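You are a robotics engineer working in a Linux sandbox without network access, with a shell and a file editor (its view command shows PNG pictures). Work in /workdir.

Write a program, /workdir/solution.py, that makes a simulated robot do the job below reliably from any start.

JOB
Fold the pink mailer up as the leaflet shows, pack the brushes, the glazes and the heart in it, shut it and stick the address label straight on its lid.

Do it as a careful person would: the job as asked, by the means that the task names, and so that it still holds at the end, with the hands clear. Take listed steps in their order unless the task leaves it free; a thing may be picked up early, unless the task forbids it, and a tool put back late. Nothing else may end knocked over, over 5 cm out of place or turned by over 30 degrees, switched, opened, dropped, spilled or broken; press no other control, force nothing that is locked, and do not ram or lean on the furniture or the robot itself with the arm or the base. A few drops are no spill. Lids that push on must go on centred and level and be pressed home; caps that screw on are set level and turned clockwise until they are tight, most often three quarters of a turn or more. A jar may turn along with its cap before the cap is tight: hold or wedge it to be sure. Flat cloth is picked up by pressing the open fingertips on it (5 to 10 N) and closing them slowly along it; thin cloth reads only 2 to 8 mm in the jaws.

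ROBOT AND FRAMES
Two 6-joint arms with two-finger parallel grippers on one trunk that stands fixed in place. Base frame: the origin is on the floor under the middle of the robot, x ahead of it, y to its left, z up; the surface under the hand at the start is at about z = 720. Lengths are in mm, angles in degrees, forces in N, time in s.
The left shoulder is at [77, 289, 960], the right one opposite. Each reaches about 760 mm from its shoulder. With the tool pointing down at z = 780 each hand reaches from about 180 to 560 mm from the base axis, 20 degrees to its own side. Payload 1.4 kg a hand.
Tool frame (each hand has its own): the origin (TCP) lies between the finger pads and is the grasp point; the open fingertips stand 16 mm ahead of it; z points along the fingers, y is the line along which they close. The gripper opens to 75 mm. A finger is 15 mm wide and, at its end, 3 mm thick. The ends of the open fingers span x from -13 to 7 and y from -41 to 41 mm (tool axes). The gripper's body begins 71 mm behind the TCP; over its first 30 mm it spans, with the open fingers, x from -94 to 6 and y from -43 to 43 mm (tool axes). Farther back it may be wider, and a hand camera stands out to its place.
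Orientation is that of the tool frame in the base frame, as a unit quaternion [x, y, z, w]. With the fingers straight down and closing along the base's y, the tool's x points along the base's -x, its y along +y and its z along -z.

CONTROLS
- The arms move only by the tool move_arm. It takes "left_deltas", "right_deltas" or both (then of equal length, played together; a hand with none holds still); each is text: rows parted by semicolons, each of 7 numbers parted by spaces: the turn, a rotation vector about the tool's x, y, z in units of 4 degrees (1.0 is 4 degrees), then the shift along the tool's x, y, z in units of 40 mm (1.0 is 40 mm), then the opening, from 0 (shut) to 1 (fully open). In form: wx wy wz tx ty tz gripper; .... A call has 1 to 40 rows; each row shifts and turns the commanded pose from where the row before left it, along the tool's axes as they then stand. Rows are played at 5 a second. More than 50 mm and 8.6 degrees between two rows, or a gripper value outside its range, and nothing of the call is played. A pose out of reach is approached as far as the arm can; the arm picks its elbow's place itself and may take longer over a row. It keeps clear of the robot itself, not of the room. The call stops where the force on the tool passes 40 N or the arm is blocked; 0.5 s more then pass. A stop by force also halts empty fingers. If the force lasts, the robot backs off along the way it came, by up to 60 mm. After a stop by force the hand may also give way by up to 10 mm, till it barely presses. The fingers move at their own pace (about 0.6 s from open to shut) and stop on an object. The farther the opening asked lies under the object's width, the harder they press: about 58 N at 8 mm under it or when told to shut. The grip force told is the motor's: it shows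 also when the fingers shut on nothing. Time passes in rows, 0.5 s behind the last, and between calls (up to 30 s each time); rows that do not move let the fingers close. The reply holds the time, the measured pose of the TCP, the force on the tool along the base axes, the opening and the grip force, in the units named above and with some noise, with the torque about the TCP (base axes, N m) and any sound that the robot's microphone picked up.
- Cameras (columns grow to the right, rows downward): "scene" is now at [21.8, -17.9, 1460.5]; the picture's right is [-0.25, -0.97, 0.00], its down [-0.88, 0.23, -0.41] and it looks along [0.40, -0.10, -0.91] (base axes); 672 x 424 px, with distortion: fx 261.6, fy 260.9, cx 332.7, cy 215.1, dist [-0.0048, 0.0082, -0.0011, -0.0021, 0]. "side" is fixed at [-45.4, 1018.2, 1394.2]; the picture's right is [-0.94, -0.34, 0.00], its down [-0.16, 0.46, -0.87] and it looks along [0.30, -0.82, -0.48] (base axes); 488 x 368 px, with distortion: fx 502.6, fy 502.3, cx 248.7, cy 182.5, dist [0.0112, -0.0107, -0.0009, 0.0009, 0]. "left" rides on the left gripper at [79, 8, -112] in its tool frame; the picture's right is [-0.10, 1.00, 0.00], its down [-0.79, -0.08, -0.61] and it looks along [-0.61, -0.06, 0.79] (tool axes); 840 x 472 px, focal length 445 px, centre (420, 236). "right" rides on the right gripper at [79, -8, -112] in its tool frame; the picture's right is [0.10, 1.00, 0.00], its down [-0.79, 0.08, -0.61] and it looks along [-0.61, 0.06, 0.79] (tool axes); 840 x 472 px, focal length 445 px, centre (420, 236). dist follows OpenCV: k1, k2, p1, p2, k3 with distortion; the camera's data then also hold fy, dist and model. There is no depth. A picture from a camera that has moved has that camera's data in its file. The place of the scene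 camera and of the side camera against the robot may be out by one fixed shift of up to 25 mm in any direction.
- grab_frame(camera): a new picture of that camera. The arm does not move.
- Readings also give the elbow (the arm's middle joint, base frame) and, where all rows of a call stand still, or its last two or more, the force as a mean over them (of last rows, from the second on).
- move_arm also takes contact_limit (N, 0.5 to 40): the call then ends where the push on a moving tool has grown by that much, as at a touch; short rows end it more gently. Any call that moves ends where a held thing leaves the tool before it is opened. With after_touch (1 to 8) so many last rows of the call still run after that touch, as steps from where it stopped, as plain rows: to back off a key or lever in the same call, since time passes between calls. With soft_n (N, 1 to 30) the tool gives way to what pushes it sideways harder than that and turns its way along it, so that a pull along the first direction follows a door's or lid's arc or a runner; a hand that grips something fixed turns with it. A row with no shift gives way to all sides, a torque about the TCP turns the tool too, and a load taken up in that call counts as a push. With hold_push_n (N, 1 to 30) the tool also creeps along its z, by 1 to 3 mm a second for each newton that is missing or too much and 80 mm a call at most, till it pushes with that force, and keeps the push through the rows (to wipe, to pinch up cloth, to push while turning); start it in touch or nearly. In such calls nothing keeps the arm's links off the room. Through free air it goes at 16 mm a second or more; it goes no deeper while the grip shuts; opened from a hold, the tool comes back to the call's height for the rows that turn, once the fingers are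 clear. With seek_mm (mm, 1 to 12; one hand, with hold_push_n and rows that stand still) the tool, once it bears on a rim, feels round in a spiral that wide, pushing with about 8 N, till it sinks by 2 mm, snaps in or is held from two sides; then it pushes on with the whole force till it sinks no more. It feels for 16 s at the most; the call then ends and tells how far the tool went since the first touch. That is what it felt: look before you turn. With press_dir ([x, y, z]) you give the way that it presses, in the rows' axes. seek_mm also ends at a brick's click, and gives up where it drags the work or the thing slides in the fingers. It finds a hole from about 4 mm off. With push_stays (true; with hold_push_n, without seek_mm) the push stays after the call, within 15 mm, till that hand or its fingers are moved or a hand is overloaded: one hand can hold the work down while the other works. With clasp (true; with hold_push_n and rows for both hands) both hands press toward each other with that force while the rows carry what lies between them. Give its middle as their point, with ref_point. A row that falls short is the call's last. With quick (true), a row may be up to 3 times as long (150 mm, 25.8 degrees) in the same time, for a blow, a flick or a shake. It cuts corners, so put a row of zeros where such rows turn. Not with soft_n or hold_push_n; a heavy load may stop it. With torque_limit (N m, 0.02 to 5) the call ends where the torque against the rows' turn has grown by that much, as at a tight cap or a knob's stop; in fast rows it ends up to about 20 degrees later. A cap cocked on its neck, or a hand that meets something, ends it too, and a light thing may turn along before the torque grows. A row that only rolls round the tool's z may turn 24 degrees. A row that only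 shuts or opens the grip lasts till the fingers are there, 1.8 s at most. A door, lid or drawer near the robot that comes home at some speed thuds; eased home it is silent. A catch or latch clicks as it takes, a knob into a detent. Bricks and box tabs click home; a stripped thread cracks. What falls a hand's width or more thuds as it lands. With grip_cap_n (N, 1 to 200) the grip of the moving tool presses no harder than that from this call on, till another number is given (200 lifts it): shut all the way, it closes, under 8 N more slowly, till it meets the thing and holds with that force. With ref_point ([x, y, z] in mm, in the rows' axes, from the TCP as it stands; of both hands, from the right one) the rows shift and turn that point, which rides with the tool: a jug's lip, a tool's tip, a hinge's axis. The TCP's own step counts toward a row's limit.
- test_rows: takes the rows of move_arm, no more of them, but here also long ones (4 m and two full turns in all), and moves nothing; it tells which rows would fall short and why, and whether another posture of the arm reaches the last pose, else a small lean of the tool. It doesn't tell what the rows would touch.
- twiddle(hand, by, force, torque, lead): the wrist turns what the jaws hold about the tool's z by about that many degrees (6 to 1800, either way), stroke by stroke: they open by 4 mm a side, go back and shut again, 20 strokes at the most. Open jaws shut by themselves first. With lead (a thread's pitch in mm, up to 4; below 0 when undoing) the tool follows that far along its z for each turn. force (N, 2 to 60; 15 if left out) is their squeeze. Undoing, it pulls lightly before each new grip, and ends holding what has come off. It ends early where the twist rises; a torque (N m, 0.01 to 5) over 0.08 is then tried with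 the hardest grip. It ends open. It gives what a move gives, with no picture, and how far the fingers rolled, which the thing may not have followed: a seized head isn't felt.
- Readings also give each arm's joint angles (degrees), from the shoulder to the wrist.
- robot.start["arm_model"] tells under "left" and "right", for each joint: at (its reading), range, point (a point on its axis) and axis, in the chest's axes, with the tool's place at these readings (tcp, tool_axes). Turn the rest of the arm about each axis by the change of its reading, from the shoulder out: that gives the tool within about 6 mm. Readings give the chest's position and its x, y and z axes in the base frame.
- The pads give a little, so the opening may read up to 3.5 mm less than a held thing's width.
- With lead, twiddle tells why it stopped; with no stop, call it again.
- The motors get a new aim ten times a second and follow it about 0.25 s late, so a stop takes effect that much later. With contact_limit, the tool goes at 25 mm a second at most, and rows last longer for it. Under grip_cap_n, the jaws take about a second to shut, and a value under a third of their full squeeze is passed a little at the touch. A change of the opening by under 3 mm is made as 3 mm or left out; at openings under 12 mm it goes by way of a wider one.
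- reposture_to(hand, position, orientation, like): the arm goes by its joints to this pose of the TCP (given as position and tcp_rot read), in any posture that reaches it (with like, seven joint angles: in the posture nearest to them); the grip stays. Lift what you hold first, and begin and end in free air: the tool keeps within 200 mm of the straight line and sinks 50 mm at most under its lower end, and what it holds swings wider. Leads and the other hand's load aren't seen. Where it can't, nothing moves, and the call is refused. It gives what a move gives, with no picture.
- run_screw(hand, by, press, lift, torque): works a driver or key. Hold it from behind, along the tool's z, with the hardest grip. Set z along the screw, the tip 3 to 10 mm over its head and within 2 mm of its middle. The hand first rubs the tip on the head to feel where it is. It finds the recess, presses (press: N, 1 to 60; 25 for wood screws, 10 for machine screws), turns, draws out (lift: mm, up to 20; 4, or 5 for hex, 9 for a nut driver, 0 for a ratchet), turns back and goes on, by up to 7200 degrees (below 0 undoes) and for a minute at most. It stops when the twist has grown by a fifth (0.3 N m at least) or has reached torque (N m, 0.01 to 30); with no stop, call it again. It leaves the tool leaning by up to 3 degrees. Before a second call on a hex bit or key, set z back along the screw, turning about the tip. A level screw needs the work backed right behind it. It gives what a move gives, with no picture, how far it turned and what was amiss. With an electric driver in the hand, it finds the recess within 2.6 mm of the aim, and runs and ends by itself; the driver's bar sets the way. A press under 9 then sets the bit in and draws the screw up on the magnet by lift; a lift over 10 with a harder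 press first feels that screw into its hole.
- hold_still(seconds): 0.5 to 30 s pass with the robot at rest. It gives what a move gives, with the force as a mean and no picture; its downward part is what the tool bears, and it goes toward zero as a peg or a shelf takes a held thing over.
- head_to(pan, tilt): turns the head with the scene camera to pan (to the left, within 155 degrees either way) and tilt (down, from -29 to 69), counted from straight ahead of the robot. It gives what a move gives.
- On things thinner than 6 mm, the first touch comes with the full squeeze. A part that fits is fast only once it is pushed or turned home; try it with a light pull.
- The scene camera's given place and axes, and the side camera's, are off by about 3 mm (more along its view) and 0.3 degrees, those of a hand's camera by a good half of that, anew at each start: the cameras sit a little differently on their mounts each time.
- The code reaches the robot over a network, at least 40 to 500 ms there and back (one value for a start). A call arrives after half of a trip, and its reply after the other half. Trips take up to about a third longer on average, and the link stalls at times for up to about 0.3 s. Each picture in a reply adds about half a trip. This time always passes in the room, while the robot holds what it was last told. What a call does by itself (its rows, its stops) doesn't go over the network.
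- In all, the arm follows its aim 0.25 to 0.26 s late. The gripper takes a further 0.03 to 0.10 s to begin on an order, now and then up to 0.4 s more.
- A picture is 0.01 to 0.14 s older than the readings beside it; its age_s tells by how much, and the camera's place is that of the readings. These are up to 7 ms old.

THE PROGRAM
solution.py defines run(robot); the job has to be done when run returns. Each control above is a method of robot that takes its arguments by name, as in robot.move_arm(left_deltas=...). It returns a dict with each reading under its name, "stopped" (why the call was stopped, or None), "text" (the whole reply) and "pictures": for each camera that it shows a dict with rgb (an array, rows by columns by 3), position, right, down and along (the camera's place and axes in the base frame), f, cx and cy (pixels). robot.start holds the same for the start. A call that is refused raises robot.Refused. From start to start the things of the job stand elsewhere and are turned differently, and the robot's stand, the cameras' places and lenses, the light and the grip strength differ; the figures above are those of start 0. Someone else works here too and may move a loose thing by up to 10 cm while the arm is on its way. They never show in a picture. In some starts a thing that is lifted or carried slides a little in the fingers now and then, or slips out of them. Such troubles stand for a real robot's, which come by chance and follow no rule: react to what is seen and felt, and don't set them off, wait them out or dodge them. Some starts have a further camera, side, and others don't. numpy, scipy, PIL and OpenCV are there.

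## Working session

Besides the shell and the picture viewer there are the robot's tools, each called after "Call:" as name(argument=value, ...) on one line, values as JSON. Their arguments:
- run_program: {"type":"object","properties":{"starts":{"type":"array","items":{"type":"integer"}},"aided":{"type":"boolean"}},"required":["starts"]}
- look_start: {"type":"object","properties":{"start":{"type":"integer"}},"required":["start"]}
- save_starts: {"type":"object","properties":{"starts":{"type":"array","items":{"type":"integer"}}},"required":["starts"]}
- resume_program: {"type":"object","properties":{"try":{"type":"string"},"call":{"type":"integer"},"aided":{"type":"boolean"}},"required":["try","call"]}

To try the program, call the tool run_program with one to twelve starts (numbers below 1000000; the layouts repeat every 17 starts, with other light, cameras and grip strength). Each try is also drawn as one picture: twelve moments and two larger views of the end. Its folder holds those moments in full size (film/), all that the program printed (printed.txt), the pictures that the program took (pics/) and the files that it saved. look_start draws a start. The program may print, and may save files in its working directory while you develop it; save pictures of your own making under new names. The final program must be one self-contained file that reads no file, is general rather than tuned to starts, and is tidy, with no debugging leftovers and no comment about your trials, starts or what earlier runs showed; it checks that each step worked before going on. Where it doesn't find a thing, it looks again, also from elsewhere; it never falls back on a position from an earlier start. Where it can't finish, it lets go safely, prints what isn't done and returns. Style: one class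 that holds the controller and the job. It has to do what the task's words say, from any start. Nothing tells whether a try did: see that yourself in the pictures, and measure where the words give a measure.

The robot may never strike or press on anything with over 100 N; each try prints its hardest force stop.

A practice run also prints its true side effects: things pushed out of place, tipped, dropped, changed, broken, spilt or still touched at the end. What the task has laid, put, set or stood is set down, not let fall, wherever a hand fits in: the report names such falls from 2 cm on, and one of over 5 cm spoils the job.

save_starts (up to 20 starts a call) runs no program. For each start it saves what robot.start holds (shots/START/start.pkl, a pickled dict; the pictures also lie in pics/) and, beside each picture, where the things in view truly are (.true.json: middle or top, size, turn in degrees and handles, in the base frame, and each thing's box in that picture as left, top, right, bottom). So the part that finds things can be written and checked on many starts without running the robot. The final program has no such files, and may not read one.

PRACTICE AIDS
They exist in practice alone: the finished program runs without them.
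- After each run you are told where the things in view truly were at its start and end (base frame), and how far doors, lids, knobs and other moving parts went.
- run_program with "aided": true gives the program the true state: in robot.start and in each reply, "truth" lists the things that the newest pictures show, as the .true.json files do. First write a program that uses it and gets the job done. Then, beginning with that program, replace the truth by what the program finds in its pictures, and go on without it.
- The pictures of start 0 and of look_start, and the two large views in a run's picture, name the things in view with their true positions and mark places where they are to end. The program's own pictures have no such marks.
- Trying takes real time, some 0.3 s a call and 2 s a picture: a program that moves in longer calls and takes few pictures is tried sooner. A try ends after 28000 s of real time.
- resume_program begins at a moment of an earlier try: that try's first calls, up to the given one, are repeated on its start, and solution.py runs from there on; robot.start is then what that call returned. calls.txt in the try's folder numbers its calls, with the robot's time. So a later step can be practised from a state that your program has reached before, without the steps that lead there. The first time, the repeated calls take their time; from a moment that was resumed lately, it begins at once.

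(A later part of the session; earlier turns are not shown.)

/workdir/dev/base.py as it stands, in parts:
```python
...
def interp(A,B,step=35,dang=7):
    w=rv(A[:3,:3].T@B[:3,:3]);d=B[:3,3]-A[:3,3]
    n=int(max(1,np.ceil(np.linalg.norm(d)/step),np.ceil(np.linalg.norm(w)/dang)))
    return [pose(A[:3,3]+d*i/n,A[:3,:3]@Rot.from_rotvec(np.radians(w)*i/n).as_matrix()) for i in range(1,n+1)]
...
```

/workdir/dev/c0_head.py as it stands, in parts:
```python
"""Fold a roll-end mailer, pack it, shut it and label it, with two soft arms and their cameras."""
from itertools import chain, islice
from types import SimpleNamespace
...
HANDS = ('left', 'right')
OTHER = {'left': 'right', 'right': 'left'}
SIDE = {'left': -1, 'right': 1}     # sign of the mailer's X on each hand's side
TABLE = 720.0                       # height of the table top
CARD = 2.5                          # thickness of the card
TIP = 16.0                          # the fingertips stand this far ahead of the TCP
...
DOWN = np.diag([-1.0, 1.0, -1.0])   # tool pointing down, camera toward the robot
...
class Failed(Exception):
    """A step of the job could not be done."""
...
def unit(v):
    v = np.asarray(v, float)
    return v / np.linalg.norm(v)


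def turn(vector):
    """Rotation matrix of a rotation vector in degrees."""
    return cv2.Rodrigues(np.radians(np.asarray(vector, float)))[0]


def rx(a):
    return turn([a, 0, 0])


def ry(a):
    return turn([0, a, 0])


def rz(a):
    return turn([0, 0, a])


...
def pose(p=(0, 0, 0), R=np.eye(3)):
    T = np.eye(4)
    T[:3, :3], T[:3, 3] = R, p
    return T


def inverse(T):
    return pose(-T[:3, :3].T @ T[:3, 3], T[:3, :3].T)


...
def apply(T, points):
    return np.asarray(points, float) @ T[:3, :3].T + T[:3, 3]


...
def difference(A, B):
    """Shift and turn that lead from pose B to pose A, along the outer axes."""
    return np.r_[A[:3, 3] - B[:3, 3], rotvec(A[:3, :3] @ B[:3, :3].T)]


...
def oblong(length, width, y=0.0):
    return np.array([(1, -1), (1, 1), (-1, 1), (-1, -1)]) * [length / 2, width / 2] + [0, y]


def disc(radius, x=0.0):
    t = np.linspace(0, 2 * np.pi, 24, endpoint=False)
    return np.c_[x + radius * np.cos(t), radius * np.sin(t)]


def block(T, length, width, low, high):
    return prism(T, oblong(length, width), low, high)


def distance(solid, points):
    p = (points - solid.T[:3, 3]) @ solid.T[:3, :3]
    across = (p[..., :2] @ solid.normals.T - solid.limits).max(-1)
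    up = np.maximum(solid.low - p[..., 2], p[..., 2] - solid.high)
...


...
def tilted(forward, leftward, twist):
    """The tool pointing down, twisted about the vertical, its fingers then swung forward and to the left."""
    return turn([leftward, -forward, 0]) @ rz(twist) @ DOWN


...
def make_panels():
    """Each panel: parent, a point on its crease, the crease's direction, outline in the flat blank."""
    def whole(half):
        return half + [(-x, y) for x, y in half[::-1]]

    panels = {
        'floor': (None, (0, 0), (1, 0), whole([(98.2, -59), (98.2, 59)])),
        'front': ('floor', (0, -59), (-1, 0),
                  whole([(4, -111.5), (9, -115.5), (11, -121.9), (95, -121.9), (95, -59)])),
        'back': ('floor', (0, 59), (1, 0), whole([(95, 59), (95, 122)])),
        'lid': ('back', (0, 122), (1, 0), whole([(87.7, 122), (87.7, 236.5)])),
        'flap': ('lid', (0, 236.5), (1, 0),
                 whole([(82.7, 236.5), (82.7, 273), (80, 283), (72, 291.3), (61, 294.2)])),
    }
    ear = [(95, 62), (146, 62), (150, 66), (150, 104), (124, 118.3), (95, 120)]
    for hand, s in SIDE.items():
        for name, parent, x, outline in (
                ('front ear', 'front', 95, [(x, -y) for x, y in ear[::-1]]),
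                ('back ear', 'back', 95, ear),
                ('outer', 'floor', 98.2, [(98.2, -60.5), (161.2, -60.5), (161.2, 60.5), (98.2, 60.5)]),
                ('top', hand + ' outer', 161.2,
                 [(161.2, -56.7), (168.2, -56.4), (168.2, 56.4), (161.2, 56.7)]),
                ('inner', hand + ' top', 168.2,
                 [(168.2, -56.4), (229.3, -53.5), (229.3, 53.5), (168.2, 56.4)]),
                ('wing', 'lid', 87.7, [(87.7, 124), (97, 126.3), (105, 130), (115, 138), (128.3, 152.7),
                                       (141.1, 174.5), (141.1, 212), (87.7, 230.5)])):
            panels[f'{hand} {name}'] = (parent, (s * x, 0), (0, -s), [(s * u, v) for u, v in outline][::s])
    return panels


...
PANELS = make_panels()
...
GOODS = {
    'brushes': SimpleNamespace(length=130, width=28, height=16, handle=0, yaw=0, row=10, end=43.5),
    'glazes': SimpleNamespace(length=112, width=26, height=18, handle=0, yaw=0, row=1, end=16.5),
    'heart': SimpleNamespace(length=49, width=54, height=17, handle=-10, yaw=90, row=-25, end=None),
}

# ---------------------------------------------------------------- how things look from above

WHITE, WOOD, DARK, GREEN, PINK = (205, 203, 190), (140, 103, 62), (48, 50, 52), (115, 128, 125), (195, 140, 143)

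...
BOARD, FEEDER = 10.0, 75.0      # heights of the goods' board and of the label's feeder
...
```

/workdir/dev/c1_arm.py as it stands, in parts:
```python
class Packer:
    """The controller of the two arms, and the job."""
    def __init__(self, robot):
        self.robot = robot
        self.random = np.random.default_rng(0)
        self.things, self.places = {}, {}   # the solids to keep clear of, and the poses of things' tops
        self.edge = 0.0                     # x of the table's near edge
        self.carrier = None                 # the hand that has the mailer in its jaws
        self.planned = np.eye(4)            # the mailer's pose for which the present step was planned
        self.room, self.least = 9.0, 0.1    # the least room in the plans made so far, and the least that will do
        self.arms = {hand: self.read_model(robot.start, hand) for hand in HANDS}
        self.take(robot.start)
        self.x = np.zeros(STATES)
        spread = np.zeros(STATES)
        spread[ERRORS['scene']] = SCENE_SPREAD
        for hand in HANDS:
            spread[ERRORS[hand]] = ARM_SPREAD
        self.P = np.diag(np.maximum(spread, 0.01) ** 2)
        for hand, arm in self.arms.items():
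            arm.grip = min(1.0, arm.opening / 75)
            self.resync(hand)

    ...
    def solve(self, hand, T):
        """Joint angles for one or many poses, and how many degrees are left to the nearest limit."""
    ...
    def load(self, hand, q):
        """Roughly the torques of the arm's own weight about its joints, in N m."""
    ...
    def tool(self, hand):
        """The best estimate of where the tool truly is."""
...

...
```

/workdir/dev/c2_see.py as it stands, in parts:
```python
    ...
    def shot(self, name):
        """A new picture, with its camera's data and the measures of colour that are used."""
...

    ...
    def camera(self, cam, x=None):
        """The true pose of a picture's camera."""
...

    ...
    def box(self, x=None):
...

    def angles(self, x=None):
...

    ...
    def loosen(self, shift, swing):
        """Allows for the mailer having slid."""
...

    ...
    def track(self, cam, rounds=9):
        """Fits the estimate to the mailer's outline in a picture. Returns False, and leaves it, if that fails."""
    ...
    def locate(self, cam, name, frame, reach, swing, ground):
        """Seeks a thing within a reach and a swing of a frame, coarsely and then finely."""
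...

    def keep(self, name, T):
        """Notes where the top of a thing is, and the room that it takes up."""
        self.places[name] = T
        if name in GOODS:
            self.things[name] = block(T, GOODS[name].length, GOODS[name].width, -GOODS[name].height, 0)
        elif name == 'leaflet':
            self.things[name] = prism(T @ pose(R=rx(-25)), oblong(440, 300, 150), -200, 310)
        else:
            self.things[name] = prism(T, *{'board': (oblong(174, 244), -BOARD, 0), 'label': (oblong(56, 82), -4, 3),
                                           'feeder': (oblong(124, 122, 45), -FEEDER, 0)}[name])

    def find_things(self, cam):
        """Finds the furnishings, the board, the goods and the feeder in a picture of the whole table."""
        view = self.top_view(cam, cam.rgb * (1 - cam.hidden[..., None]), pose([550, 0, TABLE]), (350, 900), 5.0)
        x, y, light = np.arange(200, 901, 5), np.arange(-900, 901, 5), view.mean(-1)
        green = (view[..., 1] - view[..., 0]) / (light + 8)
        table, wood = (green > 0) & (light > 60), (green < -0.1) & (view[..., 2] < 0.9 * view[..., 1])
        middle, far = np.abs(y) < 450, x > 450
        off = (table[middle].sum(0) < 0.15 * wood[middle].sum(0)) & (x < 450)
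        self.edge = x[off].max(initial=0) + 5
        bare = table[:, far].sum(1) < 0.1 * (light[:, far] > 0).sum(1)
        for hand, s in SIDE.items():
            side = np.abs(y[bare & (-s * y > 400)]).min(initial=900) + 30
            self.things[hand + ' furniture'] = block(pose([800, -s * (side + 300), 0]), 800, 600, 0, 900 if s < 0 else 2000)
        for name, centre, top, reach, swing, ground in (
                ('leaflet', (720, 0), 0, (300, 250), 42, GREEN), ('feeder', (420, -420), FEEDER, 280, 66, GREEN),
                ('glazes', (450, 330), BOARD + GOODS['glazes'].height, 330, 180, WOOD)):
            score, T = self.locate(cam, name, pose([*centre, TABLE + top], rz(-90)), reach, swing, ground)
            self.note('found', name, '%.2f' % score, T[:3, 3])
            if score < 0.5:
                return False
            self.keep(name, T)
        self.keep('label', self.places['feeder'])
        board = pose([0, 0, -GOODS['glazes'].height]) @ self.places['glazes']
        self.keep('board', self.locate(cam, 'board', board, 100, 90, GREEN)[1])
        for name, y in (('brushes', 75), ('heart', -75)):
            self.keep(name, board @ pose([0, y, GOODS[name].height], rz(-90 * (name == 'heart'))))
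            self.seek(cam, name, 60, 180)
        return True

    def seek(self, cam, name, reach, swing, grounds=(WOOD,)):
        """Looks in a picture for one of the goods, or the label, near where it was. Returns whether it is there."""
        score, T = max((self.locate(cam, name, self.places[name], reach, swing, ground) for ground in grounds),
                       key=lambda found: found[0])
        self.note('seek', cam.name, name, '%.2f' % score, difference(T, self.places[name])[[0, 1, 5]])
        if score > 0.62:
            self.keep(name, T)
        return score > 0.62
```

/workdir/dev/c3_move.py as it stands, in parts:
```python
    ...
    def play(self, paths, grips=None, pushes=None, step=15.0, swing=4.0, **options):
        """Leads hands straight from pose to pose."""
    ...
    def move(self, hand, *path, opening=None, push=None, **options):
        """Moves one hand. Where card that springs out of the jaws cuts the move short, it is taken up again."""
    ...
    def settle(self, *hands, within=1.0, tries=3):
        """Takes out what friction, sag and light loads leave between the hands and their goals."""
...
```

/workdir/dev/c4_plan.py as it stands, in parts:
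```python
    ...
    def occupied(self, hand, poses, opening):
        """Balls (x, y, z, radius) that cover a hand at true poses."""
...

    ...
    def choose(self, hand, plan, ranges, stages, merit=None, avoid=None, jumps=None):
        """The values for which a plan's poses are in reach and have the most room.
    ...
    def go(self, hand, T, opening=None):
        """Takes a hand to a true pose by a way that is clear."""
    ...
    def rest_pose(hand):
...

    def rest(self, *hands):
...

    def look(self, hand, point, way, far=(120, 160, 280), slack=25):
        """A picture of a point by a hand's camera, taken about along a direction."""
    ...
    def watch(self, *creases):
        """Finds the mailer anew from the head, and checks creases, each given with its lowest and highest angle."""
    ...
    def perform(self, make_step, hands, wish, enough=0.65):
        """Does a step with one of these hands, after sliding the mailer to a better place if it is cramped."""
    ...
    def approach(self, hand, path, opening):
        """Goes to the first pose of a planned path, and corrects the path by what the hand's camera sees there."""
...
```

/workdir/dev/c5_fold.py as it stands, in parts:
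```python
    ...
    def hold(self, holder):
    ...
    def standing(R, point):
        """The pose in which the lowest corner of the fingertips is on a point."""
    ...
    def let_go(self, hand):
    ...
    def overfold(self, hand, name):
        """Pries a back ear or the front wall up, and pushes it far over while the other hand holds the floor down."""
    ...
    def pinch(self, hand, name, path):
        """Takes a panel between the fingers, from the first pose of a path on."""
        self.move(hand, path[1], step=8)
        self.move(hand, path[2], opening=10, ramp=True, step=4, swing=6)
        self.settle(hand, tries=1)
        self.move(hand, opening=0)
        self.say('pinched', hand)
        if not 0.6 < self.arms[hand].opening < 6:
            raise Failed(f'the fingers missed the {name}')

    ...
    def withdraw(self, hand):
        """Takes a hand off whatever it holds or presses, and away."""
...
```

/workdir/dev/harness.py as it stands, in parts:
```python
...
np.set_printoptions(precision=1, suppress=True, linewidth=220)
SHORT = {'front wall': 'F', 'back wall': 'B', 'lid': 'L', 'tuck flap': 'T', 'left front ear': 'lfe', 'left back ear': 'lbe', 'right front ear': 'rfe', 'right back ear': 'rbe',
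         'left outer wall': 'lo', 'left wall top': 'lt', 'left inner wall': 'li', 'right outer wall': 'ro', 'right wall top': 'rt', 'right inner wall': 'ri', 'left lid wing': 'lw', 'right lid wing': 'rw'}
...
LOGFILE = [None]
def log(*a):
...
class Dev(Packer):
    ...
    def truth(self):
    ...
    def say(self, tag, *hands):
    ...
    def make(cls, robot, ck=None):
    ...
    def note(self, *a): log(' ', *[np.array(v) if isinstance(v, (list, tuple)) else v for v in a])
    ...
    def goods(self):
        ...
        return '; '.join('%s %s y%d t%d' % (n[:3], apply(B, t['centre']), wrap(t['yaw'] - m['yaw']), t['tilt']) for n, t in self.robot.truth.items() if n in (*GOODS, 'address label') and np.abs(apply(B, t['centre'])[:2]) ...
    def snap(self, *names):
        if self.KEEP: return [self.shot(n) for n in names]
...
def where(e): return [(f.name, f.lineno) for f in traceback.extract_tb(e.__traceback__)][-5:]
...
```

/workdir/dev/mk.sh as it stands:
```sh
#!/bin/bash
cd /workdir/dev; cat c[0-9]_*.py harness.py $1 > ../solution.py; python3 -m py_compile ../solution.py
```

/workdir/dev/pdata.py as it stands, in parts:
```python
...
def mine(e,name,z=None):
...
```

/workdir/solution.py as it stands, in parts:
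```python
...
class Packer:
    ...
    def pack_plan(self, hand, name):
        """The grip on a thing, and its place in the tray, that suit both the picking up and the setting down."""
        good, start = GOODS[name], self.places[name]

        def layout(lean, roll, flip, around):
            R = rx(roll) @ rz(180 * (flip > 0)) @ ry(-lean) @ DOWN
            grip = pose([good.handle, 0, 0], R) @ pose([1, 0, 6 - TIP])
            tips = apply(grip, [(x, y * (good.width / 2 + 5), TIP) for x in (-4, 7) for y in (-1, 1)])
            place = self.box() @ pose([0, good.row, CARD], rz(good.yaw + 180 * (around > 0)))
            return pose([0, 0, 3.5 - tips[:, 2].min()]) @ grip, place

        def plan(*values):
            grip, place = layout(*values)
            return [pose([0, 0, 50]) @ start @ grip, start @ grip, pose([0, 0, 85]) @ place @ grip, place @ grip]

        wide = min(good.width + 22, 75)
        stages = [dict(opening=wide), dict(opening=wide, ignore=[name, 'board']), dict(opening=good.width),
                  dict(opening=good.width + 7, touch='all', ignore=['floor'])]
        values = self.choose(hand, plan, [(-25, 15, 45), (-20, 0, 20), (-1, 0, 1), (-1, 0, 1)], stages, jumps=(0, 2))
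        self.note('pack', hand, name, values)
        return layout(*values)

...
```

```bash
cd /workdir/dev && cat > c7_pack.py <<'EOF'

    # ------------------------------------------------------------ packing

    def packed(self, name):
        """Whether a thing was last seen in the tray, clear of where the wings and the flap come down."""
        good = GOODS[name]
        outline = disc(good.length / 2) if name == 'heart' else oblong(good.length, good.width - 2)
        X, Y, _ = apply(inverse(self.box()) @ self.places[name], np.c_[outline, 0 * outline[:, 0]]).T
        return np.abs(X).max() < 86 and -55 < Y.min() and Y.max() < 63

    def find(self, hand, name):
        """Seeks a thing that is not where it was: from the head, and then with a hand's camera from several places."""
        self.rest(hand)
        if self.seek(self.watch(), name, 330, 180):
            return
        last = self.places[name][:3, 3]
        for point in (last, *(last + rz(angle) @ [90, 0, 0] for angle in (0, 120, 240)), self.box()[:3, 3]):
            way = (point - self.arms[hand].base) * [1, 1, 0]
            try:
                cam = self.look(hand, point, 0.4 * unit(way) - [0, 0, 1], (190, 260, 320), 35)
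            except Failed:
                continue
            if self.seek(cam, name, 130 + np.linalg.norm(point - last), 180):
                return
        raise Failed(f'the {name} cannot be found')

    def pack_plan(self, hand, name):
        """The grip on a thing, and its place in the tray, that suit both the picking up and the setting down."""
        good, start = GOODS[name], self.places[name]

        def layout(lean, roll, flip, around):
            R = rx(roll) @ rz(180 * (flip > 0)) @ ry(-lean) @ DOWN
            grip = pose([good.handle, 0, 0], R) @ pose([1, 0, 6 - TIP])
            tips = apply(grip, [(x, y * (good.width / 2 + 5), TIP) for x in (-4, 7) for y in (-1, 1)])
            return (pose([0, 0, 3.5 - good.height - tips[:, 2].min()]) @ grip,
                    pose([0, good.row, CARD + good.height], rz(good.yaw + 180 * (around > 0))))

        def plan(*values):
            grip, place = layout(*values)
            T = self.box() @ place @ grip
            return [start @ grip @ VIEW, start @ grip, pose([0, 0, 85]) @ T, T]

        wide = min(good.width + 22, 75)
        stages = [dict(opening=wide), dict(opening=wide, touch='all', ignore=[name, 'board']),
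                  dict(opening=good.width), dict(opening=good.width + 7, touch='all', ignore=['floor', name])]
        ranges = [(-35, 15, 55), (-25, 0, 25), (-1, 0, 1), (-1, 0, 1)]
        return layout(*self.choose(hand, plan, ranges, stages, jumps=(0, 2)))

    def pick(self, hand, name):
        """Picks a thing up from where the hand's camera sees it. Returns the grip on it and its place in the tray."""
        arm, good = self.arms[hand], GOODS[name]
        for _ in range(5):
            grip, place = self.pack_plan(hand, name)
            planned = self.places[name]
            self.go(hand, planned @ grip @ VIEW, min(good.width + 22, 75))
            if not self.seek(self.shot(hand), name, 35, 18):
                self.find(hand, name)
            elif np.abs(difference(self.places[name], planned)).max() < 14:
                break
        else:
            raise Failed(f'the {name} cannot be made out')
        T = self.places[name] @ grip
        self.move(hand, pose([0, 0, 24]) @ T, step=10)
        self.settle(hand, tries=2)
        self.move(hand, T, step=6)
        self.settle(hand, tries=1)
        self.move(hand, opening=0, grip_cap_n=12)
        self.say('gripped', hand)
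        if not -6 < arm.opening - good.width < 5:
            raise Failed(f'the fingers missed the {name}')
        del self.things[name]
        along = np.linspace(-1, 1, 7) * (good.length - good.width) / 2
        arm.cargo = np.c_[apply(inverse(grip), [(x, 0, -good.height / 2) for x in along]), np.full(7, good.width / 2)]
        self.move(hand, pose([0, 0, 40]) @ T, step=8)
        return grip, place

    def pack(self, hand, name):
        """Sets a thing down in the tray and nudges it back into its row."""
        arm, good = self.arms[hand], GOODS[name]
        self.pack_plan(hand, name)
        yield
        grip, place = self.pick(hand, name)
        path = self.approach(hand, [pose([0, 0, z]) @ self.planned @ place @ grip for z in (85, 24, 0)], None)
        self.say('carried', hand)
        if arm.opening < good.width - 8:
            raise Failed(f'the {name} slipped out of the fingers')
        self.move(hand, path[1], step=10)
        self.settle(hand, tries=2)
        self.move(hand, path[2], step=5)
        self.move(hand, push=[0, 0, -2])
        self.say('set', hand)
        self.move(hand, opening=good.width + 7, push=[0, 0, 0], grip_cap_n=200)
        arm.cargo = np.zeros((0, 4))
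        self.move(hand, path[1], step=6)
        back, T = self.box()[:3, 1], pose([0, 0, 2]) @ path[2]
        if good.end > good.row:
            first, last = -good.width / 2 - 12, good.end - good.width / 2 - good.row - 4
            spread = 2 * max(last + good.row - 10, 0)
            self.move(hand, pose(first * back) @ path[1], opening=0, step=10)
            self.move(hand, pose(first * back) @ T, step=8)
            self.move(hand, pose((last - spread / 2) * back) @ T, opening=spread, ramp=True, step=4)
            self.settle(hand, tries=1)
            self.say('nudged', hand)
            self.move(hand, pose(-6 * back + [0, 0, 2]) @ arm.goal, step=6)
        self.move(hand, pose([0, 0, 65]) @ arm.goal, step=12)
        self.move(hand, path[0], opening=75, step=12)
        self.places[name] = self.box() @ pose([0, good.end - good.row, 0]) @ place
        cam = self.shot(hand)
        self.loosen(2, 1)
        if not (self.track(cam) and self.seek(cam, name, 30, 18)):
            self.find(hand, name)
        self.say('packed')
EOF
python3 - <<'EOF'
import re
p='/workdir/dev/c2_see.py'; s=open(p).read()
i=s.index('    def seek(self')
s=s[:i]+'''    def ground(self, point):
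        """The height over the table, and the colour, of what lies under a point."""
        if (np.abs(apply(inverse(self.box()), point)[:2]) < (98, 62)).all():
            return CARD, PINK
        return (BOARD, WOOD) if distance(self.things['board'], np.array([*point[:2], TABLE + 1])) < 0 else (0, GREEN)

    def seek(self, cam, name, reach, swing):
        """Looks in a picture for one of the goods, within a reach of where it was. Returns whether it is there."""
        last, found = self.places[name], [(0.0, None)]
        for height, colour in {self.ground(last[:3, 3])} if reach < 100 else {(CARD, PINK), (BOARD, WOOD), (0, GREEN)}:
            frame = pose([0, 0, TABLE + height + GOODS[name].height - last[2, 3]]) @ last
            score, T = self.locate(cam, name, frame, reach, swing, colour)
            found.append((score - 0.15 * (self.ground(T[:3, 3])[0] != height), T))
        score, T = max(found, key=lambda entry: entry[0])
        self.note('seek', cam.name, name, '%.2f' % score, T is not None and difference(T, last)[[0, 1, 5]])
        if score > 0.62:
            self.keep(name, T)
        return score > 0.62
'''
s=s.replace('''        if name in GOODS:
            self.things[name] = block(T, GOODS[name].length, GOODS[name].width, -GOODS[name].height, 0)
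''','''        if name in GOODS:
            self.things[name] = block(T, GOODS[name].length, GOODS[name].width, -GOODS[name].height, 0)
''')
open(p,'w').write(s)
p='/workdir/dev/c0_head.py'; s=open(p).read()
s=s.replace("yaw=90, row=-25, end=None","yaw=90, row=-24, end=-24")
s=s.replace('''

# ---------------------------------------------------------------- how things look from above''','''VIEW = pose([30, 0, -70])   # from a grip back to where the hand's camera sees the whole thing between the fingers


# ---------------------------------------------------------------- how things look from above''')
open(p,'w').write(s)
EOF
grep -n "VIEW" -B4 -A3 c0_head.py
```

```text
261-    'brushes': SimpleNamespace(length=130, width=28, height=16, handle=0, yaw=0, row=10, end=43.5),
262-    'glazes': SimpleNamespace(length=112, width=26, height=18, handle=0, yaw=0, row=1, end=16.5),
263-    'heart': SimpleNamespace(length=49, width=54, height=17, handle=-10, yaw=90, row=-24, end=-24),
264-}
265:VIEW = pose([30, 0, -70])   # from a grip back to where the hand's camera sees the whole thing between the fingers
266-
267-
268-# ---------------------------------------------------------------- how things look from above
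```

```bash
cd /workdir/dev && cat > c8_label.py <<'EOF'

    # ------------------------------------------------------------ the label
    # Its frame: origin in the middle of its face, Y from the barcode end, which overhangs the feeder, to the other one.

    @staticmethod
    def on_label(T, tip, heading, pitch, flip, opening=0.0):
        """The pose with the lower fingertip at a place in the label's frame, pointing along the label and down."""
        R = rz(heading) @ rx(-90 - pitch)
        return T @ pose(tip + R @ [0, -opening / 2, 0], R @ rz(180 * (flip > 0))) @ pose([-1.5, 0, -TIP])

    def spot_label(self, hand):
        """Measures where the label lies on its feeder, with a hand's camera."""
        for reach, far in ((25, (130, 170, 260)), (130, (220, 280, 330)), (130, (150, 200, 330))):
            point = self.places['label'][:3, 3]
            way = (point - self.arms[hand].base) * [1, 1, 0]
            cam = self.look(hand, point, 0.25 * unit(way) - [0, 0, 1], far)
            score, T = self.locate(cam, 'label', self.places['label'], reach, 12 if reach < 100 else 48, DARK)
            self.note('label', '%.2f' % score, difference(T, self.places['label'])[[0, 1, 5]])
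            if score > 0.65:
                self.keep('label', T)
                self.keep('feeder', T)
                if reach < 100 or far[1] < 250:
                    return
        raise Failed('the label is not to be seen')

    def scoop_plan(self, hand, heading, pitch, flip):
        """The lower finger goes under the label's free end and bends it up; then the upper one closes on it."""
        def reach(angle):
            return rz(heading) @ rx(-90 - angle)[:, 2]

        grip, wide = np.array([0, -27.0, 0]), np.interp(pitch, (35, 70), (30, 56))
        under = grip - 11 * reach(0) + 11 * reach(pitch)
        tips = [(under - 45 * reach(pitch), wide), (under - 6 * reach(0), wide), (under, wide), (grip, wide), (grip, 0)]
        return [(self.on_label(self.places['label'], tip, heading, pitch, flip, gap), gap) for tip, gap in tips]

    def lay_plan(self, heading, pitch, flip):
        """The far end of the label comes down first; then the rest is rolled down toward the fingers."""
        place, poses = self.box() @ LABEL, []
        for chord, lift in ((pitch + 3, 25), (pitch + 3, 6), (pitch, 0), (0.7 * pitch, 0), (0.4 * pitch, 0), (9, 0)):
            length = 66 * (1 - np.radians(pitch - chord) ** 2 / 10)
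            tip = np.array([0, 38, lift]) + rx(-chord) @ [0, -length, 0]
            poses.append(self.on_label(place, tip, heading, pitch, flip))
        away = [pose(place[:3, :3] @ rz(heading) @ [0, -back, back / 5]) @ poses[-1] for back in (14, 35)]
        return [*poses, *away, pose([0, 0, 30]) @ away[-1]]

    def label_plan(self, hand):
        """How one hand takes the label and lays it, and how the other one pins its far end."""
        def plan(heading, flip, steep, pitch):
            return [T for T, _ in self.scoop_plan(hand, heading, steep, flip)] + self.lay_plan(heading, pitch, flip)

        stages = [dict(opening=45)] + [dict(opening=gap, touch='card', ignore=['label']) for gap in (45, 45, 45, 0)]
        stages += [dict(opening=10, touch='card')] * 9
        ranges = [(-25, 0, 25), (-1, 0, 1), (30, 35, 75), (36, 40, 64)]
        heading, flip, steep, pitch = self.choose(hand, plan, ranges, stages, jumps=(0, 1, 2, 3, *range(5, 13)))
        place = self.box() @ LABEL

        def pin(twist, forward, leftward):
            T = self.standing(place[:3, :3] @ tilted(forward, leftward, twist), apply(place, [0, 26, 0]))
            return [pose([0, 0, 30]) @ T, T]

        ranges = [(-180, 90, 180), (-45, -SIDE[hand] * 25, 45), (-45, -10, 30)]
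        values = self.choose(OTHER[hand], pin, ranges, [dict(opening=0, touch='card')] * 2,
                             avoid=self.occupied(hand, self.lay_plan(heading, pitch, flip)[5::3], 14))
        self.note('label plan', [heading, flip, steep, pitch], values)
        return heading, flip, steep, pitch, SimpleNamespace(hand=OTHER[hand], path=pin(*values), opening=0, force=8)

    def take_label(self, hand, heading, flip, steep):
        """Pinches the overhanging end of the label and lifts it off the feeder."""
        path = self.scoop_plan(hand, heading, steep, flip)
        self.go(hand, *path[0])
        for k, (T, gap) in enumerate(path[1:]):
            self.move(hand, T, opening=gap, ramp=True, step=3, grip_cap_n=200)
            if k == 0:
                self.settle(hand)
            self.lab('scoop %d' % k, hand)
        self.move(hand)
        self.move(hand, pose([0, 0, 70]) @ T, step=4)
        self.lab('lifted', hand)
        del self.things['label']
        self.arms[hand].cargo = np.array([(x, 0, z, 8) for x in (-18, 18) for z in (35, 55, 75)], float)

    def lay_label(self, hand, heading, flip, pitch, holder):
        """Lays the label on the lid, and draws the finger off its glue while the other hand pins it."""
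        self.go(hand, self.lay_plan(heading, pitch, flip)[0])
        self.arms[hand].cargo = np.zeros((0, 4))
        self.loosen(1, 0.4)
        if not self.track(self.shot(hand)):
            raise Failed('the mailer is not where it was')
        path = self.lay_plan(heading, pitch, flip)
        self.move(hand, path[1], step=6)
        self.settle(hand)
        self.lab('near', hand)
        self.move(hand, *path[2:6], step=4)
        self.lab('down', hand)
        self.hold(holder)
        self.move(hand, opening=14)
        self.move(hand, *path[6:8], step=3, firm=False)
        self.move(hand, path[8], step=10, firm=False)
        self.lab('off', hand)
        self.rest(hand)
        self.let_go(holder.hand)

    def press_label(self, hand):
        """Dabs the label down all over with the open fingertips."""
        place = self.box() @ LABEL

        def plan(twist, forward, leftward):
            R = place[:3, :3] @ rz(90 if twist > 0 else -90) @ ry(forward) @ DOWN
            return [self.standing(R, apply(place, [0, y, 0])) for y in np.linspace(30, -30, 6)]

        path = plan(*self.choose(hand, plan, [(-1, 0, 1), (-40, 0, 40), (0, 0, 0)], [dict(opening=26, touch='card')] * 6))
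        self.go(hand, pose([0, 0, 25]) @ path[0], 26)
        for T in path:
            self.move(hand, pose([0, 0, 6]) @ T, step=8)
            self.move(hand, T, push=[0, 0, -8], step=3)
            self.move(hand, pose([0, 0, 6]) @ T, push=[0, 0, 0], step=3)
        self.let_go(hand)

    def label_error(self, hand):
        """By how many mm and degrees the label is off its place on the lid, or None if it is not seen there."""
        place = self.box() @ LABEL
        cam = self.look(hand, apply(self.box(), [0, 0, 66]), place[:3, :3] @ [-0.3 * SIDE[hand], 0.1, -1], (180, 220, 300))
        self.loosen(2, 1)
        self.track(cam)
        self.rest(hand)
        score, T = self.locate(cam, 'label', self.box() @ LABEL, 45, 30, PINK)
        error = difference(T, self.box() @ LABEL)
        self.note('label on lid', '%.2f' % score, error[[0, 1, 5]])
        return (np.hypot(*error[:2]), abs(error[5])) if score > 0.6 else None

    def stick_label(self, hand):
        self.label_plan(hand)
        yield
        self.spot_label(hand)
        self.planned = self.box()
        heading, flip, steep, pitch, holder = self.label_plan(hand)
        self.take_label(hand, heading, flip, steep)
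        self.lay_label(hand, heading, flip, pitch, holder)
        self.press_label(hand)
        self.labelled = self.label_error(hand)
EOF
cat > c9_job.py <<'EOF'

    # ------------------------------------------------------------ the job

    def recover(self):
        """Takes both hands away and sees how the mailer stands."""
        for hand in sorted(HANDS, key=lambda hand: hand == self.carrier):
            self.withdraw(hand)
        self.loosen(10, 5)
        self.watch()

    def until_done(self, what, todo, make_step, wish, tries=5):
        """Repeats a step until `todo` no longer names any hands that it is left to."""
        for _ in range(tries):
            if not todo():
                break
            try:
                self.perform(make_step, todo(), wish)
            except Failed as trouble:
                self.note('TROUBLE', what, trouble, where(trouble))
                self.recover()
            self.say('STEP ' + what)
        if todo():
            raise Failed(what + ' did not work')
        self.mark(what.replace(' ', '_'))

    def short_of(self, least, name):
        """The hands on whose side a panel is bent less than this, or both of them for a panel in the middle."""
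        return lambda: [hand for hand in HANDS if self.angles()[name if name in PANELS else f'{hand} {name}'] < least]

    def fold_walls(self):
        """Raises the back wall and rolls both side walls; one hand holds the mailer while the other one works."""
        todo = self.short_of(80, 'outer')
        for _ in range(6):
            if not todo():
                break
            try:
                if len(todo()) == 2 and not self.carrier:
                    self.perform(self.raise_back, HANDS, 'back')
                    self.say('STEP back')
                self.perform(self.roll, [hand for hand in todo() if hand != self.carrier], 'roll')
            except Failed as trouble:
                self.note('TROUBLE walls', trouble, where(trouble))
                self.recover()
            self.say('STEP roll')
        self.recover()
        if todo():
            raise Failed('rolling the side walls did not work')
        self.mark('tray')

    def fold(self):
        self.until_done('folding the back ears', self.short_of(80, 'back ear'),
                        lambda hand: self.overfold(hand, hand + ' back ear'), 'ear', 6)
        self.until_done('folding the front wall', self.short_of(66, 'front'), lambda hand: self.overfold(hand, 'front'), 'front')
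        self.until_done('folding the front ears', self.short_of(80, 'front ear'), self.fold_front_ear, 'ear', 6)
        self.until_done('lifting the inner walls', self.short_of(9, 'inner'), self.lift_inner_wall, 'side', 6)
        self.fold_walls()
        self.until_done('folding the wings', self.short_of(74, 'wing'), self.fold_wing, 'lid', 6)
        self.until_done('folding the flap', self.short_of(68, 'flap'), self.fold_flap, 'lid')

    def fill(self):
        for name in GOODS:
            self.until_done('packing the ' + name,
                            lambda: [] if self.packed(name) else ['left' if self.places[name][1, 3] > -60 else 'right'],
                            lambda hand: self.pack(hand, name), 'lid')
            del self.things[name]
        self.rest(*HANDS)

    def shut(self):
        self.until_done('shutting the lid', self.short_of(80, 'lid'), self.shut_lid, 'lid')

    def label(self):
        self.until_done('sticking the label on', lambda: [] if self.labelled else ['right'], self.stick_label, 'lid', 3)
        if self.labelled[0] > 10 or self.labelled[1] > 5:
            print('The label is stuck %.0f mm and %.0f degrees off its place.' % self.labelled)

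    def work(self):
        steps = [('find the things', self.survey), ('fold the mailer', self.fold), ('pack the goods', self.fill),
                 ('shut the lid', self.shut), ('stick the label on', self.label)]
        try:
            while steps:
                steps[0][1]()
                steps.pop(0)
        except (Failed, self.robot.Refused) as trouble:
            print(f'Stopped: {trouble}. Not done:', ', '.join(name for name, _ in steps))
            for hand in HANDS:
                with suppress(Failed, self.robot.Refused):
                    self.withdraw(hand)
        else:
            print('The mailer is folded, packed, shut and labelled.')


def run(robot):
    Packer(robot).work()
EOF
python3 - <<'EOF'
p='/workdir/dev/c0_head.py'; s=open(p).read()
s=s.replace("from itertools import","from contextlib import suppress\nfrom itertools import")
s=s.replace("VIEW = pose(","LABEL = pose([22, 2, 65.5])     # the label's place on the lid\nVIEW = pose(")
open(p,'w').write(s)
p='/workdir/dev/c1_arm.py'; s=open(p).read()
s=s.replace("        self.planned = np.eye(4) ","        self.labelled = None                # how far off its place the label was seen on the lid\n        self.planned = np.eye(4) ")
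open(p,'w').write(s)
p='/workdir/dev/harness.py'; s=open(p).read()
s=s.replace("    def snap(self","""    def lab(self, tag, hand):
        if not self.robot.truth: return
        self.shot(hand); t = self.robot.truth.get('address label'); T = self.tool(hand); I = inverse(T)
        log('#%d' % self.robot.n, tag, 'label', t['centre'], 'yaw', t['yaw'], 'tilt', t['tilt'], t['foot_top_z'], 'tip', apply(T, [1.5, 0, TIP]), 'o%.1f' % self.arms[hand].opening, self.goods())
    def snap(self""")
open(p,'w').write(s)
EOF
cat > fake.py <<'EOF'
"""offline stand-in robot: ideal kinematics, no physics; for syntax/planner checks"""
import pickle,json,glob,sys,time,os
exec(compile(''.join(open(f).read() for f in sorted(glob.glob('/workdir/dev/c[0-9]_*.py')))+open('/workdir/dev/harness.py').read(),'/tmp/all.py','exec'))
open('/tmp/all.py','w').write(''.join(open(f).read() for f in sorted(glob.glob('/workdir/dev/c[0-9]_*.py')))+open('/workdir/dev/harness.py').read())
class Fake:
    Refused=RuntimeError
    def __init__(s,n):
        s.start=pickle.load(open(f'/workdir/shots/{n}/start.pkl','rb')); s.r=dict(s.start); s.j=Packer(s); s.rows=0; s.width={h:0 for h in HANDS}
        s.T={h:s.j.arms[h].read for h in HANDS}; s.things={}
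        for f in glob.glob(f'/workdir/shots/{n}/pics/*.true.json'):
            for t in json.load(open(f))['things']: s.things[t['name']]=t
    def move_arm(s,**k):
        n=0
        for h in HANDS:
            if h+'_deltas' in k:
                rows=k[h+'_deltas'].split(';'); n=len(rows)
                for row in rows:
                    v=np.array(row.split(),float); assert np.linalg.norm(v[:3])*4<8.6 and np.linalg.norm(v[3:6])*40<50
                    s.T[h]=s.T[h]@pose(v[3:6]*40,turn(v[:3]*4))
                q=s.j.solve(h,s.T[h])[0]
                s.r.update({h+'_joint angles':list(np.insert(q,2,0)),h+'_position':s.T[h][:3,3],h+'_tcp_rot':Rotation.from_matrix(s.T[h][:3,:3]).as_quat(),h+'_opening':max(v[6]*75,s.width[h])})
        s.r.update(stopped=None,text='',time=s.r['time']+n*0.2+0.9); return dict(s.r)
    def hold_still(s,**k): return dict(s.r)
    def head_to(s,**k): return dict(s.r)
    def grab_frame(s,**k): return {}
class Dry(Dev):
    KEEP=False
    def shot(s,n): return None
    def realign(s,h): pass
    def settle(s,*a,**k): pass
    def track(s,c,**k): return True
    def gauge(s,*a): pass
    def say(s,tag,*h):
        if tag.startswith('STEP'): log(tag,'t%d'%s.reply['time'],'cpu %d'%(time.process_time()-s.t0),s.x[:3])
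    def lab(s,*a): pass
    def mark(s,n): pass
    def pry(s,g): return True
    def seat(s,h): return True
    def miss(s,h): return np.zeros(3)
    def seek(s,cam,name,*a): s.keep(name,s.places[name]); return True
    def spot_label(s,h):
        p=s.places['label'][:3,3]; s.look(h,p,0.25*unit((p-s.arms[h].base)*[1,1,0])-[0,0,1],(130,170,260))
    def locate(s,cam,name,frame,*a): return 1.0,frame
    def holding(s,h,w,f,*a):
        s.robot.r.width[h]=w
        try: return f(*a)
        finally: s.robot.r.width[h]=0
    def pinch(s,h,n,p): return s.holding(h,2.5,super().pinch,h,n,p)
    def roll(s,h):
        g=super().roll(h); next(g); yield; s.holding(h,10,next,g,None)
    def pack(s,h,n):
        g=super().pack(h,n); next(g); yield; s.holding(h,GOODS[n].width,next,g,None)
    def survey(j):
        T=j.robot.r.things; j.play({h:[j.rest_pose(h)] for h in HANDS}); t=T['pink mailer']
        j.x[:3]=*t['centre'][:2],t['yaw']
        if j.WORLD: j.things,j.places,j.edge=j.WORLD['things'],j.WORLD['places'],j.WORLD['edge']; j.x=j.WORLD['x']
def offline(n):
    j=Dry.make(Fake(n)); j.t0=time.process_time(); f=f'/workdir/dev/worlds/{n}.pkl'
    j.WORLD=pickle.load(open(f,'rb')) if os.path.exists(f) else None
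    return j
EOF
cat > e50.py <<'EOF'
CK=None
def experiment(j):
    j.survey(); j.say('surveyed'); j.mark('cal')
    pickle.dump(dict(things=j.things,places=j.places,edge=j.edge,x=j.x),open('world.pkl','wb'))
    T=j.robot.truth; m=T['pink mailer']; G=j.box()@inverse(pose([*m['centre'][:2],720],rz(m['yaw'])))
    for n,k in (('brushes','brushes'),('glazes','glazes'),('heart','heart'),('board','goods board'),('label','address label')):
        if k in T:
            t=T[k]; log('ERR',n,difference(j.places[n],G@pose([*t['centre'][:2],t['foot_top_z'][1]],rz(t['yaw']-90*(n=='heart'))))[[0,1,2,5]])
    log('edge',j.edge,'leaflet',j.places['leaflet'][:3,3],{h:j.things[h+' furniture'].T[1,3] for h in HANDS})
EOF
bash mk.sh e50.py && echo ok
```

```text
ok
```

```bash
cd /workdir/dev && mkdir -p worlds && cat > t30.py <<'EOF'
exec(open('pdata.py').read())
LOGFILE[0]=sys.stdout
Packer.note=Dev.note; Packer.tracked=Dev.tracked
for n in range(17,23):
    e=load(f'052_start{n}')[0]; j=e.j; t0=time.time()
    print('--',n, j.find_things(e.cam), 'edge',j.edge,{h:j.things[h+' furniture'].T[1,3] for h in HANDS},'%.1fs'%(time.time()-t0))
    for a,k in (('brushes','brushes'),('glazes','glazes'),('heart','heart'),('board','goods board'),('label','address label')):
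        if k in e.truth: print('   ERR',a,difference(j.places[a],mine(e,k))[[0,1,2,5]],end='')
    print()
    pickle.dump(dict(things=j.things,places=j.places,edge=j.edge,x=j.x),open(f'worlds/{n%17}.pkl','wb'))
EOF
python3 t30.py 2>&1 | grep -v "found\|  seek" | cut -c1-250
```

```text
-- 17 True edge 5 {'left': np.float64(820.0), 'right': np.float64(-1105.0)} 3.6s
   ERR brushes [ 2.1 -0.7  0.  -0. ]   ERR glazes [ 1.8 -0.1  0.   0.5]   ERR heart [ 1.8 -0.9  0.   1.5]   ERR board [-0.3 -1.1  0.  -0. ]   ERR label [-3.5 -0.5 -1.   2.5]
-- 18 True edge 340 {'left': np.float64(825.0), 'right': np.float64(-1105.0)} 3.0s
   ERR brushes [-2.5  0.2  0.  -0.7]   ERR glazes [-2.4 -0.9  0.   1.3]   ERR heart [-2.1  0.2  0.  -0.2]   ERR board [-2.2  1.3  0.  -0.2]   ERR label [-1.5  0.9 -1.  -1.7]
-- 19 True edge 5 {'left': np.float64(920.0), 'right': np.float64(-1005.0)} 3.4s
   ERR brushes [-5.6  1.4  0.   0.6]   ERR glazes [-5.2  2.2  0.   0.6]   ERR heart [-6.   0.5  0.   1.6]   ERR board [-4.9  0.1  0.   1.1]   ERR label [ 2.2  0.1 -1.   1.1]
-- 20 True edge 210 {'left': np.float64(870.0), 'right': np.float64(-1055.0)} 2.2s
   ERR brushes [  2.5   3.3 -10.   -1.9]   ERR glazes [ 1.1  3.2  0.  -0.4]   ERR heart [ 1.3  1.1  0.  -0.4]   ERR board [-32.4  35.3   0.   88.1]   ERR label [-1.6 -0.7 -1.   0.6]
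-- 21 True edge 5 {'left': np.float64(975.0), 'right': np.float64(-950.0)} 3.5s
   ERR brushes [-4.8  1.6  0.   1.2]   ERR glazes [-5.  -0.3  0.   0.7]   ERR heart [-4.6 15.6  0.   9.7]   ERR board [-3.1 -0.2  0.   1.2]   ERR label [ 3.3 -0.6 -1.   0.2]
-- 22 True edge 340 {'left': np.float64(820.0), 'right': np.float64(-1105.0)} 3.4s
   ERR brushes [-2.  -3.4  0.   0.1]   ERR glazes [-1.  -1.5  0.  -1.4]   ERR heart [ 0.3 -0.7  0.   0.6]   ERR board [-1.  -1.5  0.  -0.4]   ERR label [-0.4 -0.5 -1.  -0.4]
```

```bash
cd /workdir/dev && sed -i "s/self.locate(cam, 'board', board, 100, 90, GREEN)/self.locate(cam, 'board', board, 60, 18, GREEN)/" c2_see.py && python3 t30.py 2>&1 | grep -A1 -e "-- 20" | cut -c1-250 | head -3; cat > dry.py <<'EOF'
exec(open('/workdir/dev/fake.py').read())
for n in sys.argv[1:]:
    LOGFILE[0]=open(f'/tmp/dry{n}.txt','w')
    j=offline(int(n)); j.WHY=int(os.environ.get('WHY',0))
    try: j.survey(); j.fold(); j.fill(); j.shut(); j.label(); log('DONE')
    except Failed as e: log('FAILED',e,where(e))
EOF
(timeout 550 python3 dry.py 2 > /tmp/o2.txt 2>&1 &  timeout 550 python3 dry.py 0 > /tmp/o0.txt 2>&1; wait); tail -5 /tmp/o2.txt /tmp/o0.txt; cut -c1-200 /tmp/dry2.txt | head -60
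```

```text
-- 20 True edge 210 {'left': np.float64(870.0), 'right': np.float64(-1055.0)} 1.9s
   ERR brushes [-1.1  0.5  0.  -0.4]   ERR glazes [ 1.1  3.2  0.  -0.4]   ERR heart [ 1.3  1.1  0.  -0.4]   ERR board [ 0.4  1.1  0.  -2.4]   ERR label [-1.6 -0.7 -1.   0.6]
  rehearsed ear left [329.6 -24.8 -79.6] 1.05 False
STEP folding the back ears t55 cpu 6 [329.6 -24.8 -79.6]
  rehearsed ear right [329.6 -24.8 -79.6] 1.03 False
STEP folding the back ears t105 cpu 14 [329.6 -24.8 -79.6]
  rehearsed front left [329.6 -24.8 -79.6] -9.00 False
  rehearsed front right [329.6 -24.8 -79.6] -9.00 False
  rehearsed front left [ 388.6  -50.  -121.7] 0.69 True
STEP folding the front wall t179 cpu 30 [ 388.6  -50.  -121.7]
  rehearsed ear left [ 388.6  -50.  -121.7] 2.53 False
STEP folding the front ears t227 cpu 34 [ 388.6  -50.  -121.7]
  rehearsed ear right [ 388.6  -50.  -121.7] 1.13 False
STEP folding the front ears t274 cpu 39 [ 388.6  -50.  -121.7]
  rehearsed side left [ 388.6  -50.  -121.7] 1.02 False
STEP lifting the inner walls t286 cpu 39 [ 388.6  -50.  -121.7]
  rehearsed side right [ 388.6  -50.  -121.7] 1.05 False
STEP lifting the inner walls t295 cpu 40 [ 388.6  -50.  -121.7]
  rehearsed back left [ 388.6  -50.  -121.7] -9.00 False
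  rehearsed back right [ 388.6  -50.  -121.7] 0.98 False
STEP back t343 cpu 47 [ 388.6  -50.  -121.7]
  rehearsed roll left [ 388.6  -50.  -121.7] 1.20 False
STEP roll t379 cpu 50 [ 388.6  -50.  -121.7]
  rehearsed roll right [ 388.6  -50.  -121.7] -9.00 False
  rehearsed roll right [405.4  44.2 -87.7] 1.04 True
STEP roll t420 cpu 56 [405.4  44.2 -87.7]
  rehearsed lid left [405.4  44.2 -87.7] 1.02 False
STEP folding the wings t484 cpu 61 [405.4  44.2 -87.7]
  rehearsed lid right [405.4  44.2 -87.7] 0.95 False
STEP folding the wings t536 cpu 66 [405.4  44.2 -87.7]
  rehearsed lid left [405.4  44.2 -87.7] 1.17 False
STEP folding the flap t584 cpu 69 [405.4  44.2 -87.7]
  rehearsed lid left [405.4  44.2 -87.7] 1.51 False
STEP packing the brushes t622 cpu 71 [405.4  44.2 -87.7]
  rehearsed lid left [405.4  44.2 -87.7] 1.48 False
STEP packing the glazes t660 cpu 73 [405.4  44.2 -87.7]
  rehearsed lid left [405.4  44.2 -87.7] 1.20 False
STEP packing the heart t698 cpu 74 [405.4  44.2 -87.7]
  rehearsed lid left [405.4  44.2 -87.7] 1.33 False
STEP shutting the lid t760 cpu 77 [405.4  44.2 -87.7]
  label plan [-13.   -0.   53.5  46.3] [162.6   6.5 -14.4]
  rehearsed lid right [405.4  44.2 -87.7] 1.08 False
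  label plan [-12.3  -0.   53.6  46.3] [163.4   4.9 -15.1]
  label on lid 1.00 [0. 0. 0.]
STEP sticking the label on t878 cpu 86 [405.4  44.2 -87.7]
DONEtail: option used in invalid context -- 5
```

```bash
cd /workdir/dev && (timeout 570 python3 dry.py 1 3 > /tmp/o1.txt 2>&1 &  timeout 570 python3 dry.py 4 5 > /tmp/o4.txt 2>&1; wait); cat /tmp/o0.txt /tmp/o1.txt /tmp/o4.txt | tail -n 8; cat > sum.sh <<'EOF'
#!/bin/bash
# compact summary of logs
for f in "$@"; do echo "== $f: $(grep -c -e '-9.00' $f) rejected;" $(grep -E "rehearsed" $f | grep -v -e '-9.00' | awk '{printf "%s%s:%s%s ", $2, substr($3,1,1), $(NF-1), ($NF=="True"?"*":"")}'); grep -E "TROUBLE|FAILED|DONE|label plan" $f | cut -c1-230 | uniq | head -${N:-5}; done
EOF
chmod +x sum.sh; ./sum.sh /tmp/dry{0,1,3,4,5}.txt
```

```text
== /tmp/dry0.txt: 11 rejected; earl:1.04 earr:0.67 frontr:0.59* earr:1.25 earl:0.61* earl:1.06* sidel:0.90 sider:1.03 backr:0.81* rolll:1.03* rollr:1.03 lidl:0.62 lidr:1.09 lidl:0.61 lidl:0.92* lidl:1.14 lidl:1.25 lidl:1.50 lidl:1.20 lidl:1.54 lidr:1.07
  label plan [-4.7 -0.  51.3 48.2] [ 21.8  40.6 -14.5]
  label plan [-0.9 -0.1 50.6 49.1] [130.8  27.  -13.7]
DONE
== /tmp/dry1.txt: 21 rejected; earr:0.78 earl:1.04* frontr:0.74* earr:1.55 earl:1.05* sidel:1.03 sider:1.03 backr:0.49* backr:0.82* rolll:1.05 rollr:0.74 lidl:0.57 lidr:1.02 lidl:0.56 lidl:0.96* lidl:1.17 lidl:1.54 lidl:1.53 lidl:0.26 lidl:1.89 lidr:1.01
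  label plan [-4.2 -0.  35.2 43.8] [160.7  23.3 -14. ]
  label plan [-5.2 -0.  34.3 43.4] [165.5  21.4 -14.1]
  TROUBLE sticking the label on there is no clear way for the right hand [['perform' '1138']
FAILED the left arm cannot reach [461. -49. 872.] [('until_done', 1970), ('recover', 1957), ('withdraw', 1582), ('move', 839), ('play', 829)]
== /tmp/dry3.txt: 82 rejected; earl:0.74 earr:0.85 frontr:0.17 frontl:0.57* earl:1.05 earr:0.14* earr:1.08* sidel:1.03 sider:0.35* sider:0.94* backl:0.23* backr:1.02* rolll:1.06 rollr:1.07* lidl:1.04 lidr:0.86 lidl:1.17
  TROUBLE packing the brushes there is no place on the table that leaves room for the hands [['until_done' '1967']
FAILED packing the brushes did not work [('<module>', 5), ('fill', 2012), ('until_done', 1973)]
== /tmp/dry4.txt: 67 rejected; earl:1.06 earr:0.75 frontl:0.12* frontl:0.85* earl:1.27
  TROUBLE folding the front ears there is no place on the table that leaves room for the hands [['until_done' '1967']
FAILED folding the front ears did not work [('<module>', 5), ('fold', 2004), ('until_done', 1973)]
== /tmp/dry5.txt: 44 rejected; earr:0.79 earl:1.07* frontr:0.27* frontr:1.02* earl:1.17 earr:2.66 sidel:1.00 sider:1.02 backr:0.54* backr:0.75* rolll:1.05 rollr:1.03 lidl:0.65 lidr:1.05 lidl:0.95 lidl:1.07 lidl:1.49 lidl:1.13 lidl:0.25 lidl:0.25 lidl:0.23 lidl:1.04 lidr:0.70
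  TROUBLE packing the heart the left arm cannot reach [696. 298. 780.] [['holding' '46']
  TROUBLE packing the heart the left arm cannot reach [696. 298. 779.] [['holding' '46']
  label plan [-4.2 -0.  35.4 42.4] [135.6  31.5  -6.1]
  label plan [-4.8 -0.  35.7 42.4] [174.6  24.5  -9.7]
DONE
```

```bash
cd /workdir/dev && cat > e51.py <<'EOF'
CK=None
def experiment(j):
    j.survey(); j.say('surveyed'); j.mark('cal')
    pickle.dump(dict(things=j.things,places=j.places,edge=j.edge,x=j.x),open('world.pkl','wb'))
    T=j.robot.truth
    if T:
        m=T['pink mailer']; G=j.box()@inverse(pose([*m['centre'][:2],720],rz(m['yaw'])))
        for n,k in (('brushes','brushes'),('glazes','glazes'),('heart','heart'),('board','goods board'),('label','address label')):
            if k in T:
                t=T[k]; log('ERR',n,difference(j.places[n],G@pose([*t['centre'][:2],t['foot_top_z'][1]],rz(t['yaw']-90*(n=='heart'))))[[0,1,2,5]])
    log('edge',j.edge,'leaflet',j.places['leaflet'][:3,3],{h:j.things[h+' furniture'].T[1,3] for h in HANDS})
    j.fold(); j.fill(); j.shut(); j.label(); j.snap('scene'); j.say('DONE'); print('done',j.labelled)
EOF
sed -i "s/^def where(e): .*/def where(e): return ' '.join('%s:%d' % (f.name, f.lineno) for f in traceback.extract_tb(e.__traceback__)[-5:])/" harness.py
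bash mk.sh e51.py
```

```text
(no output)
```

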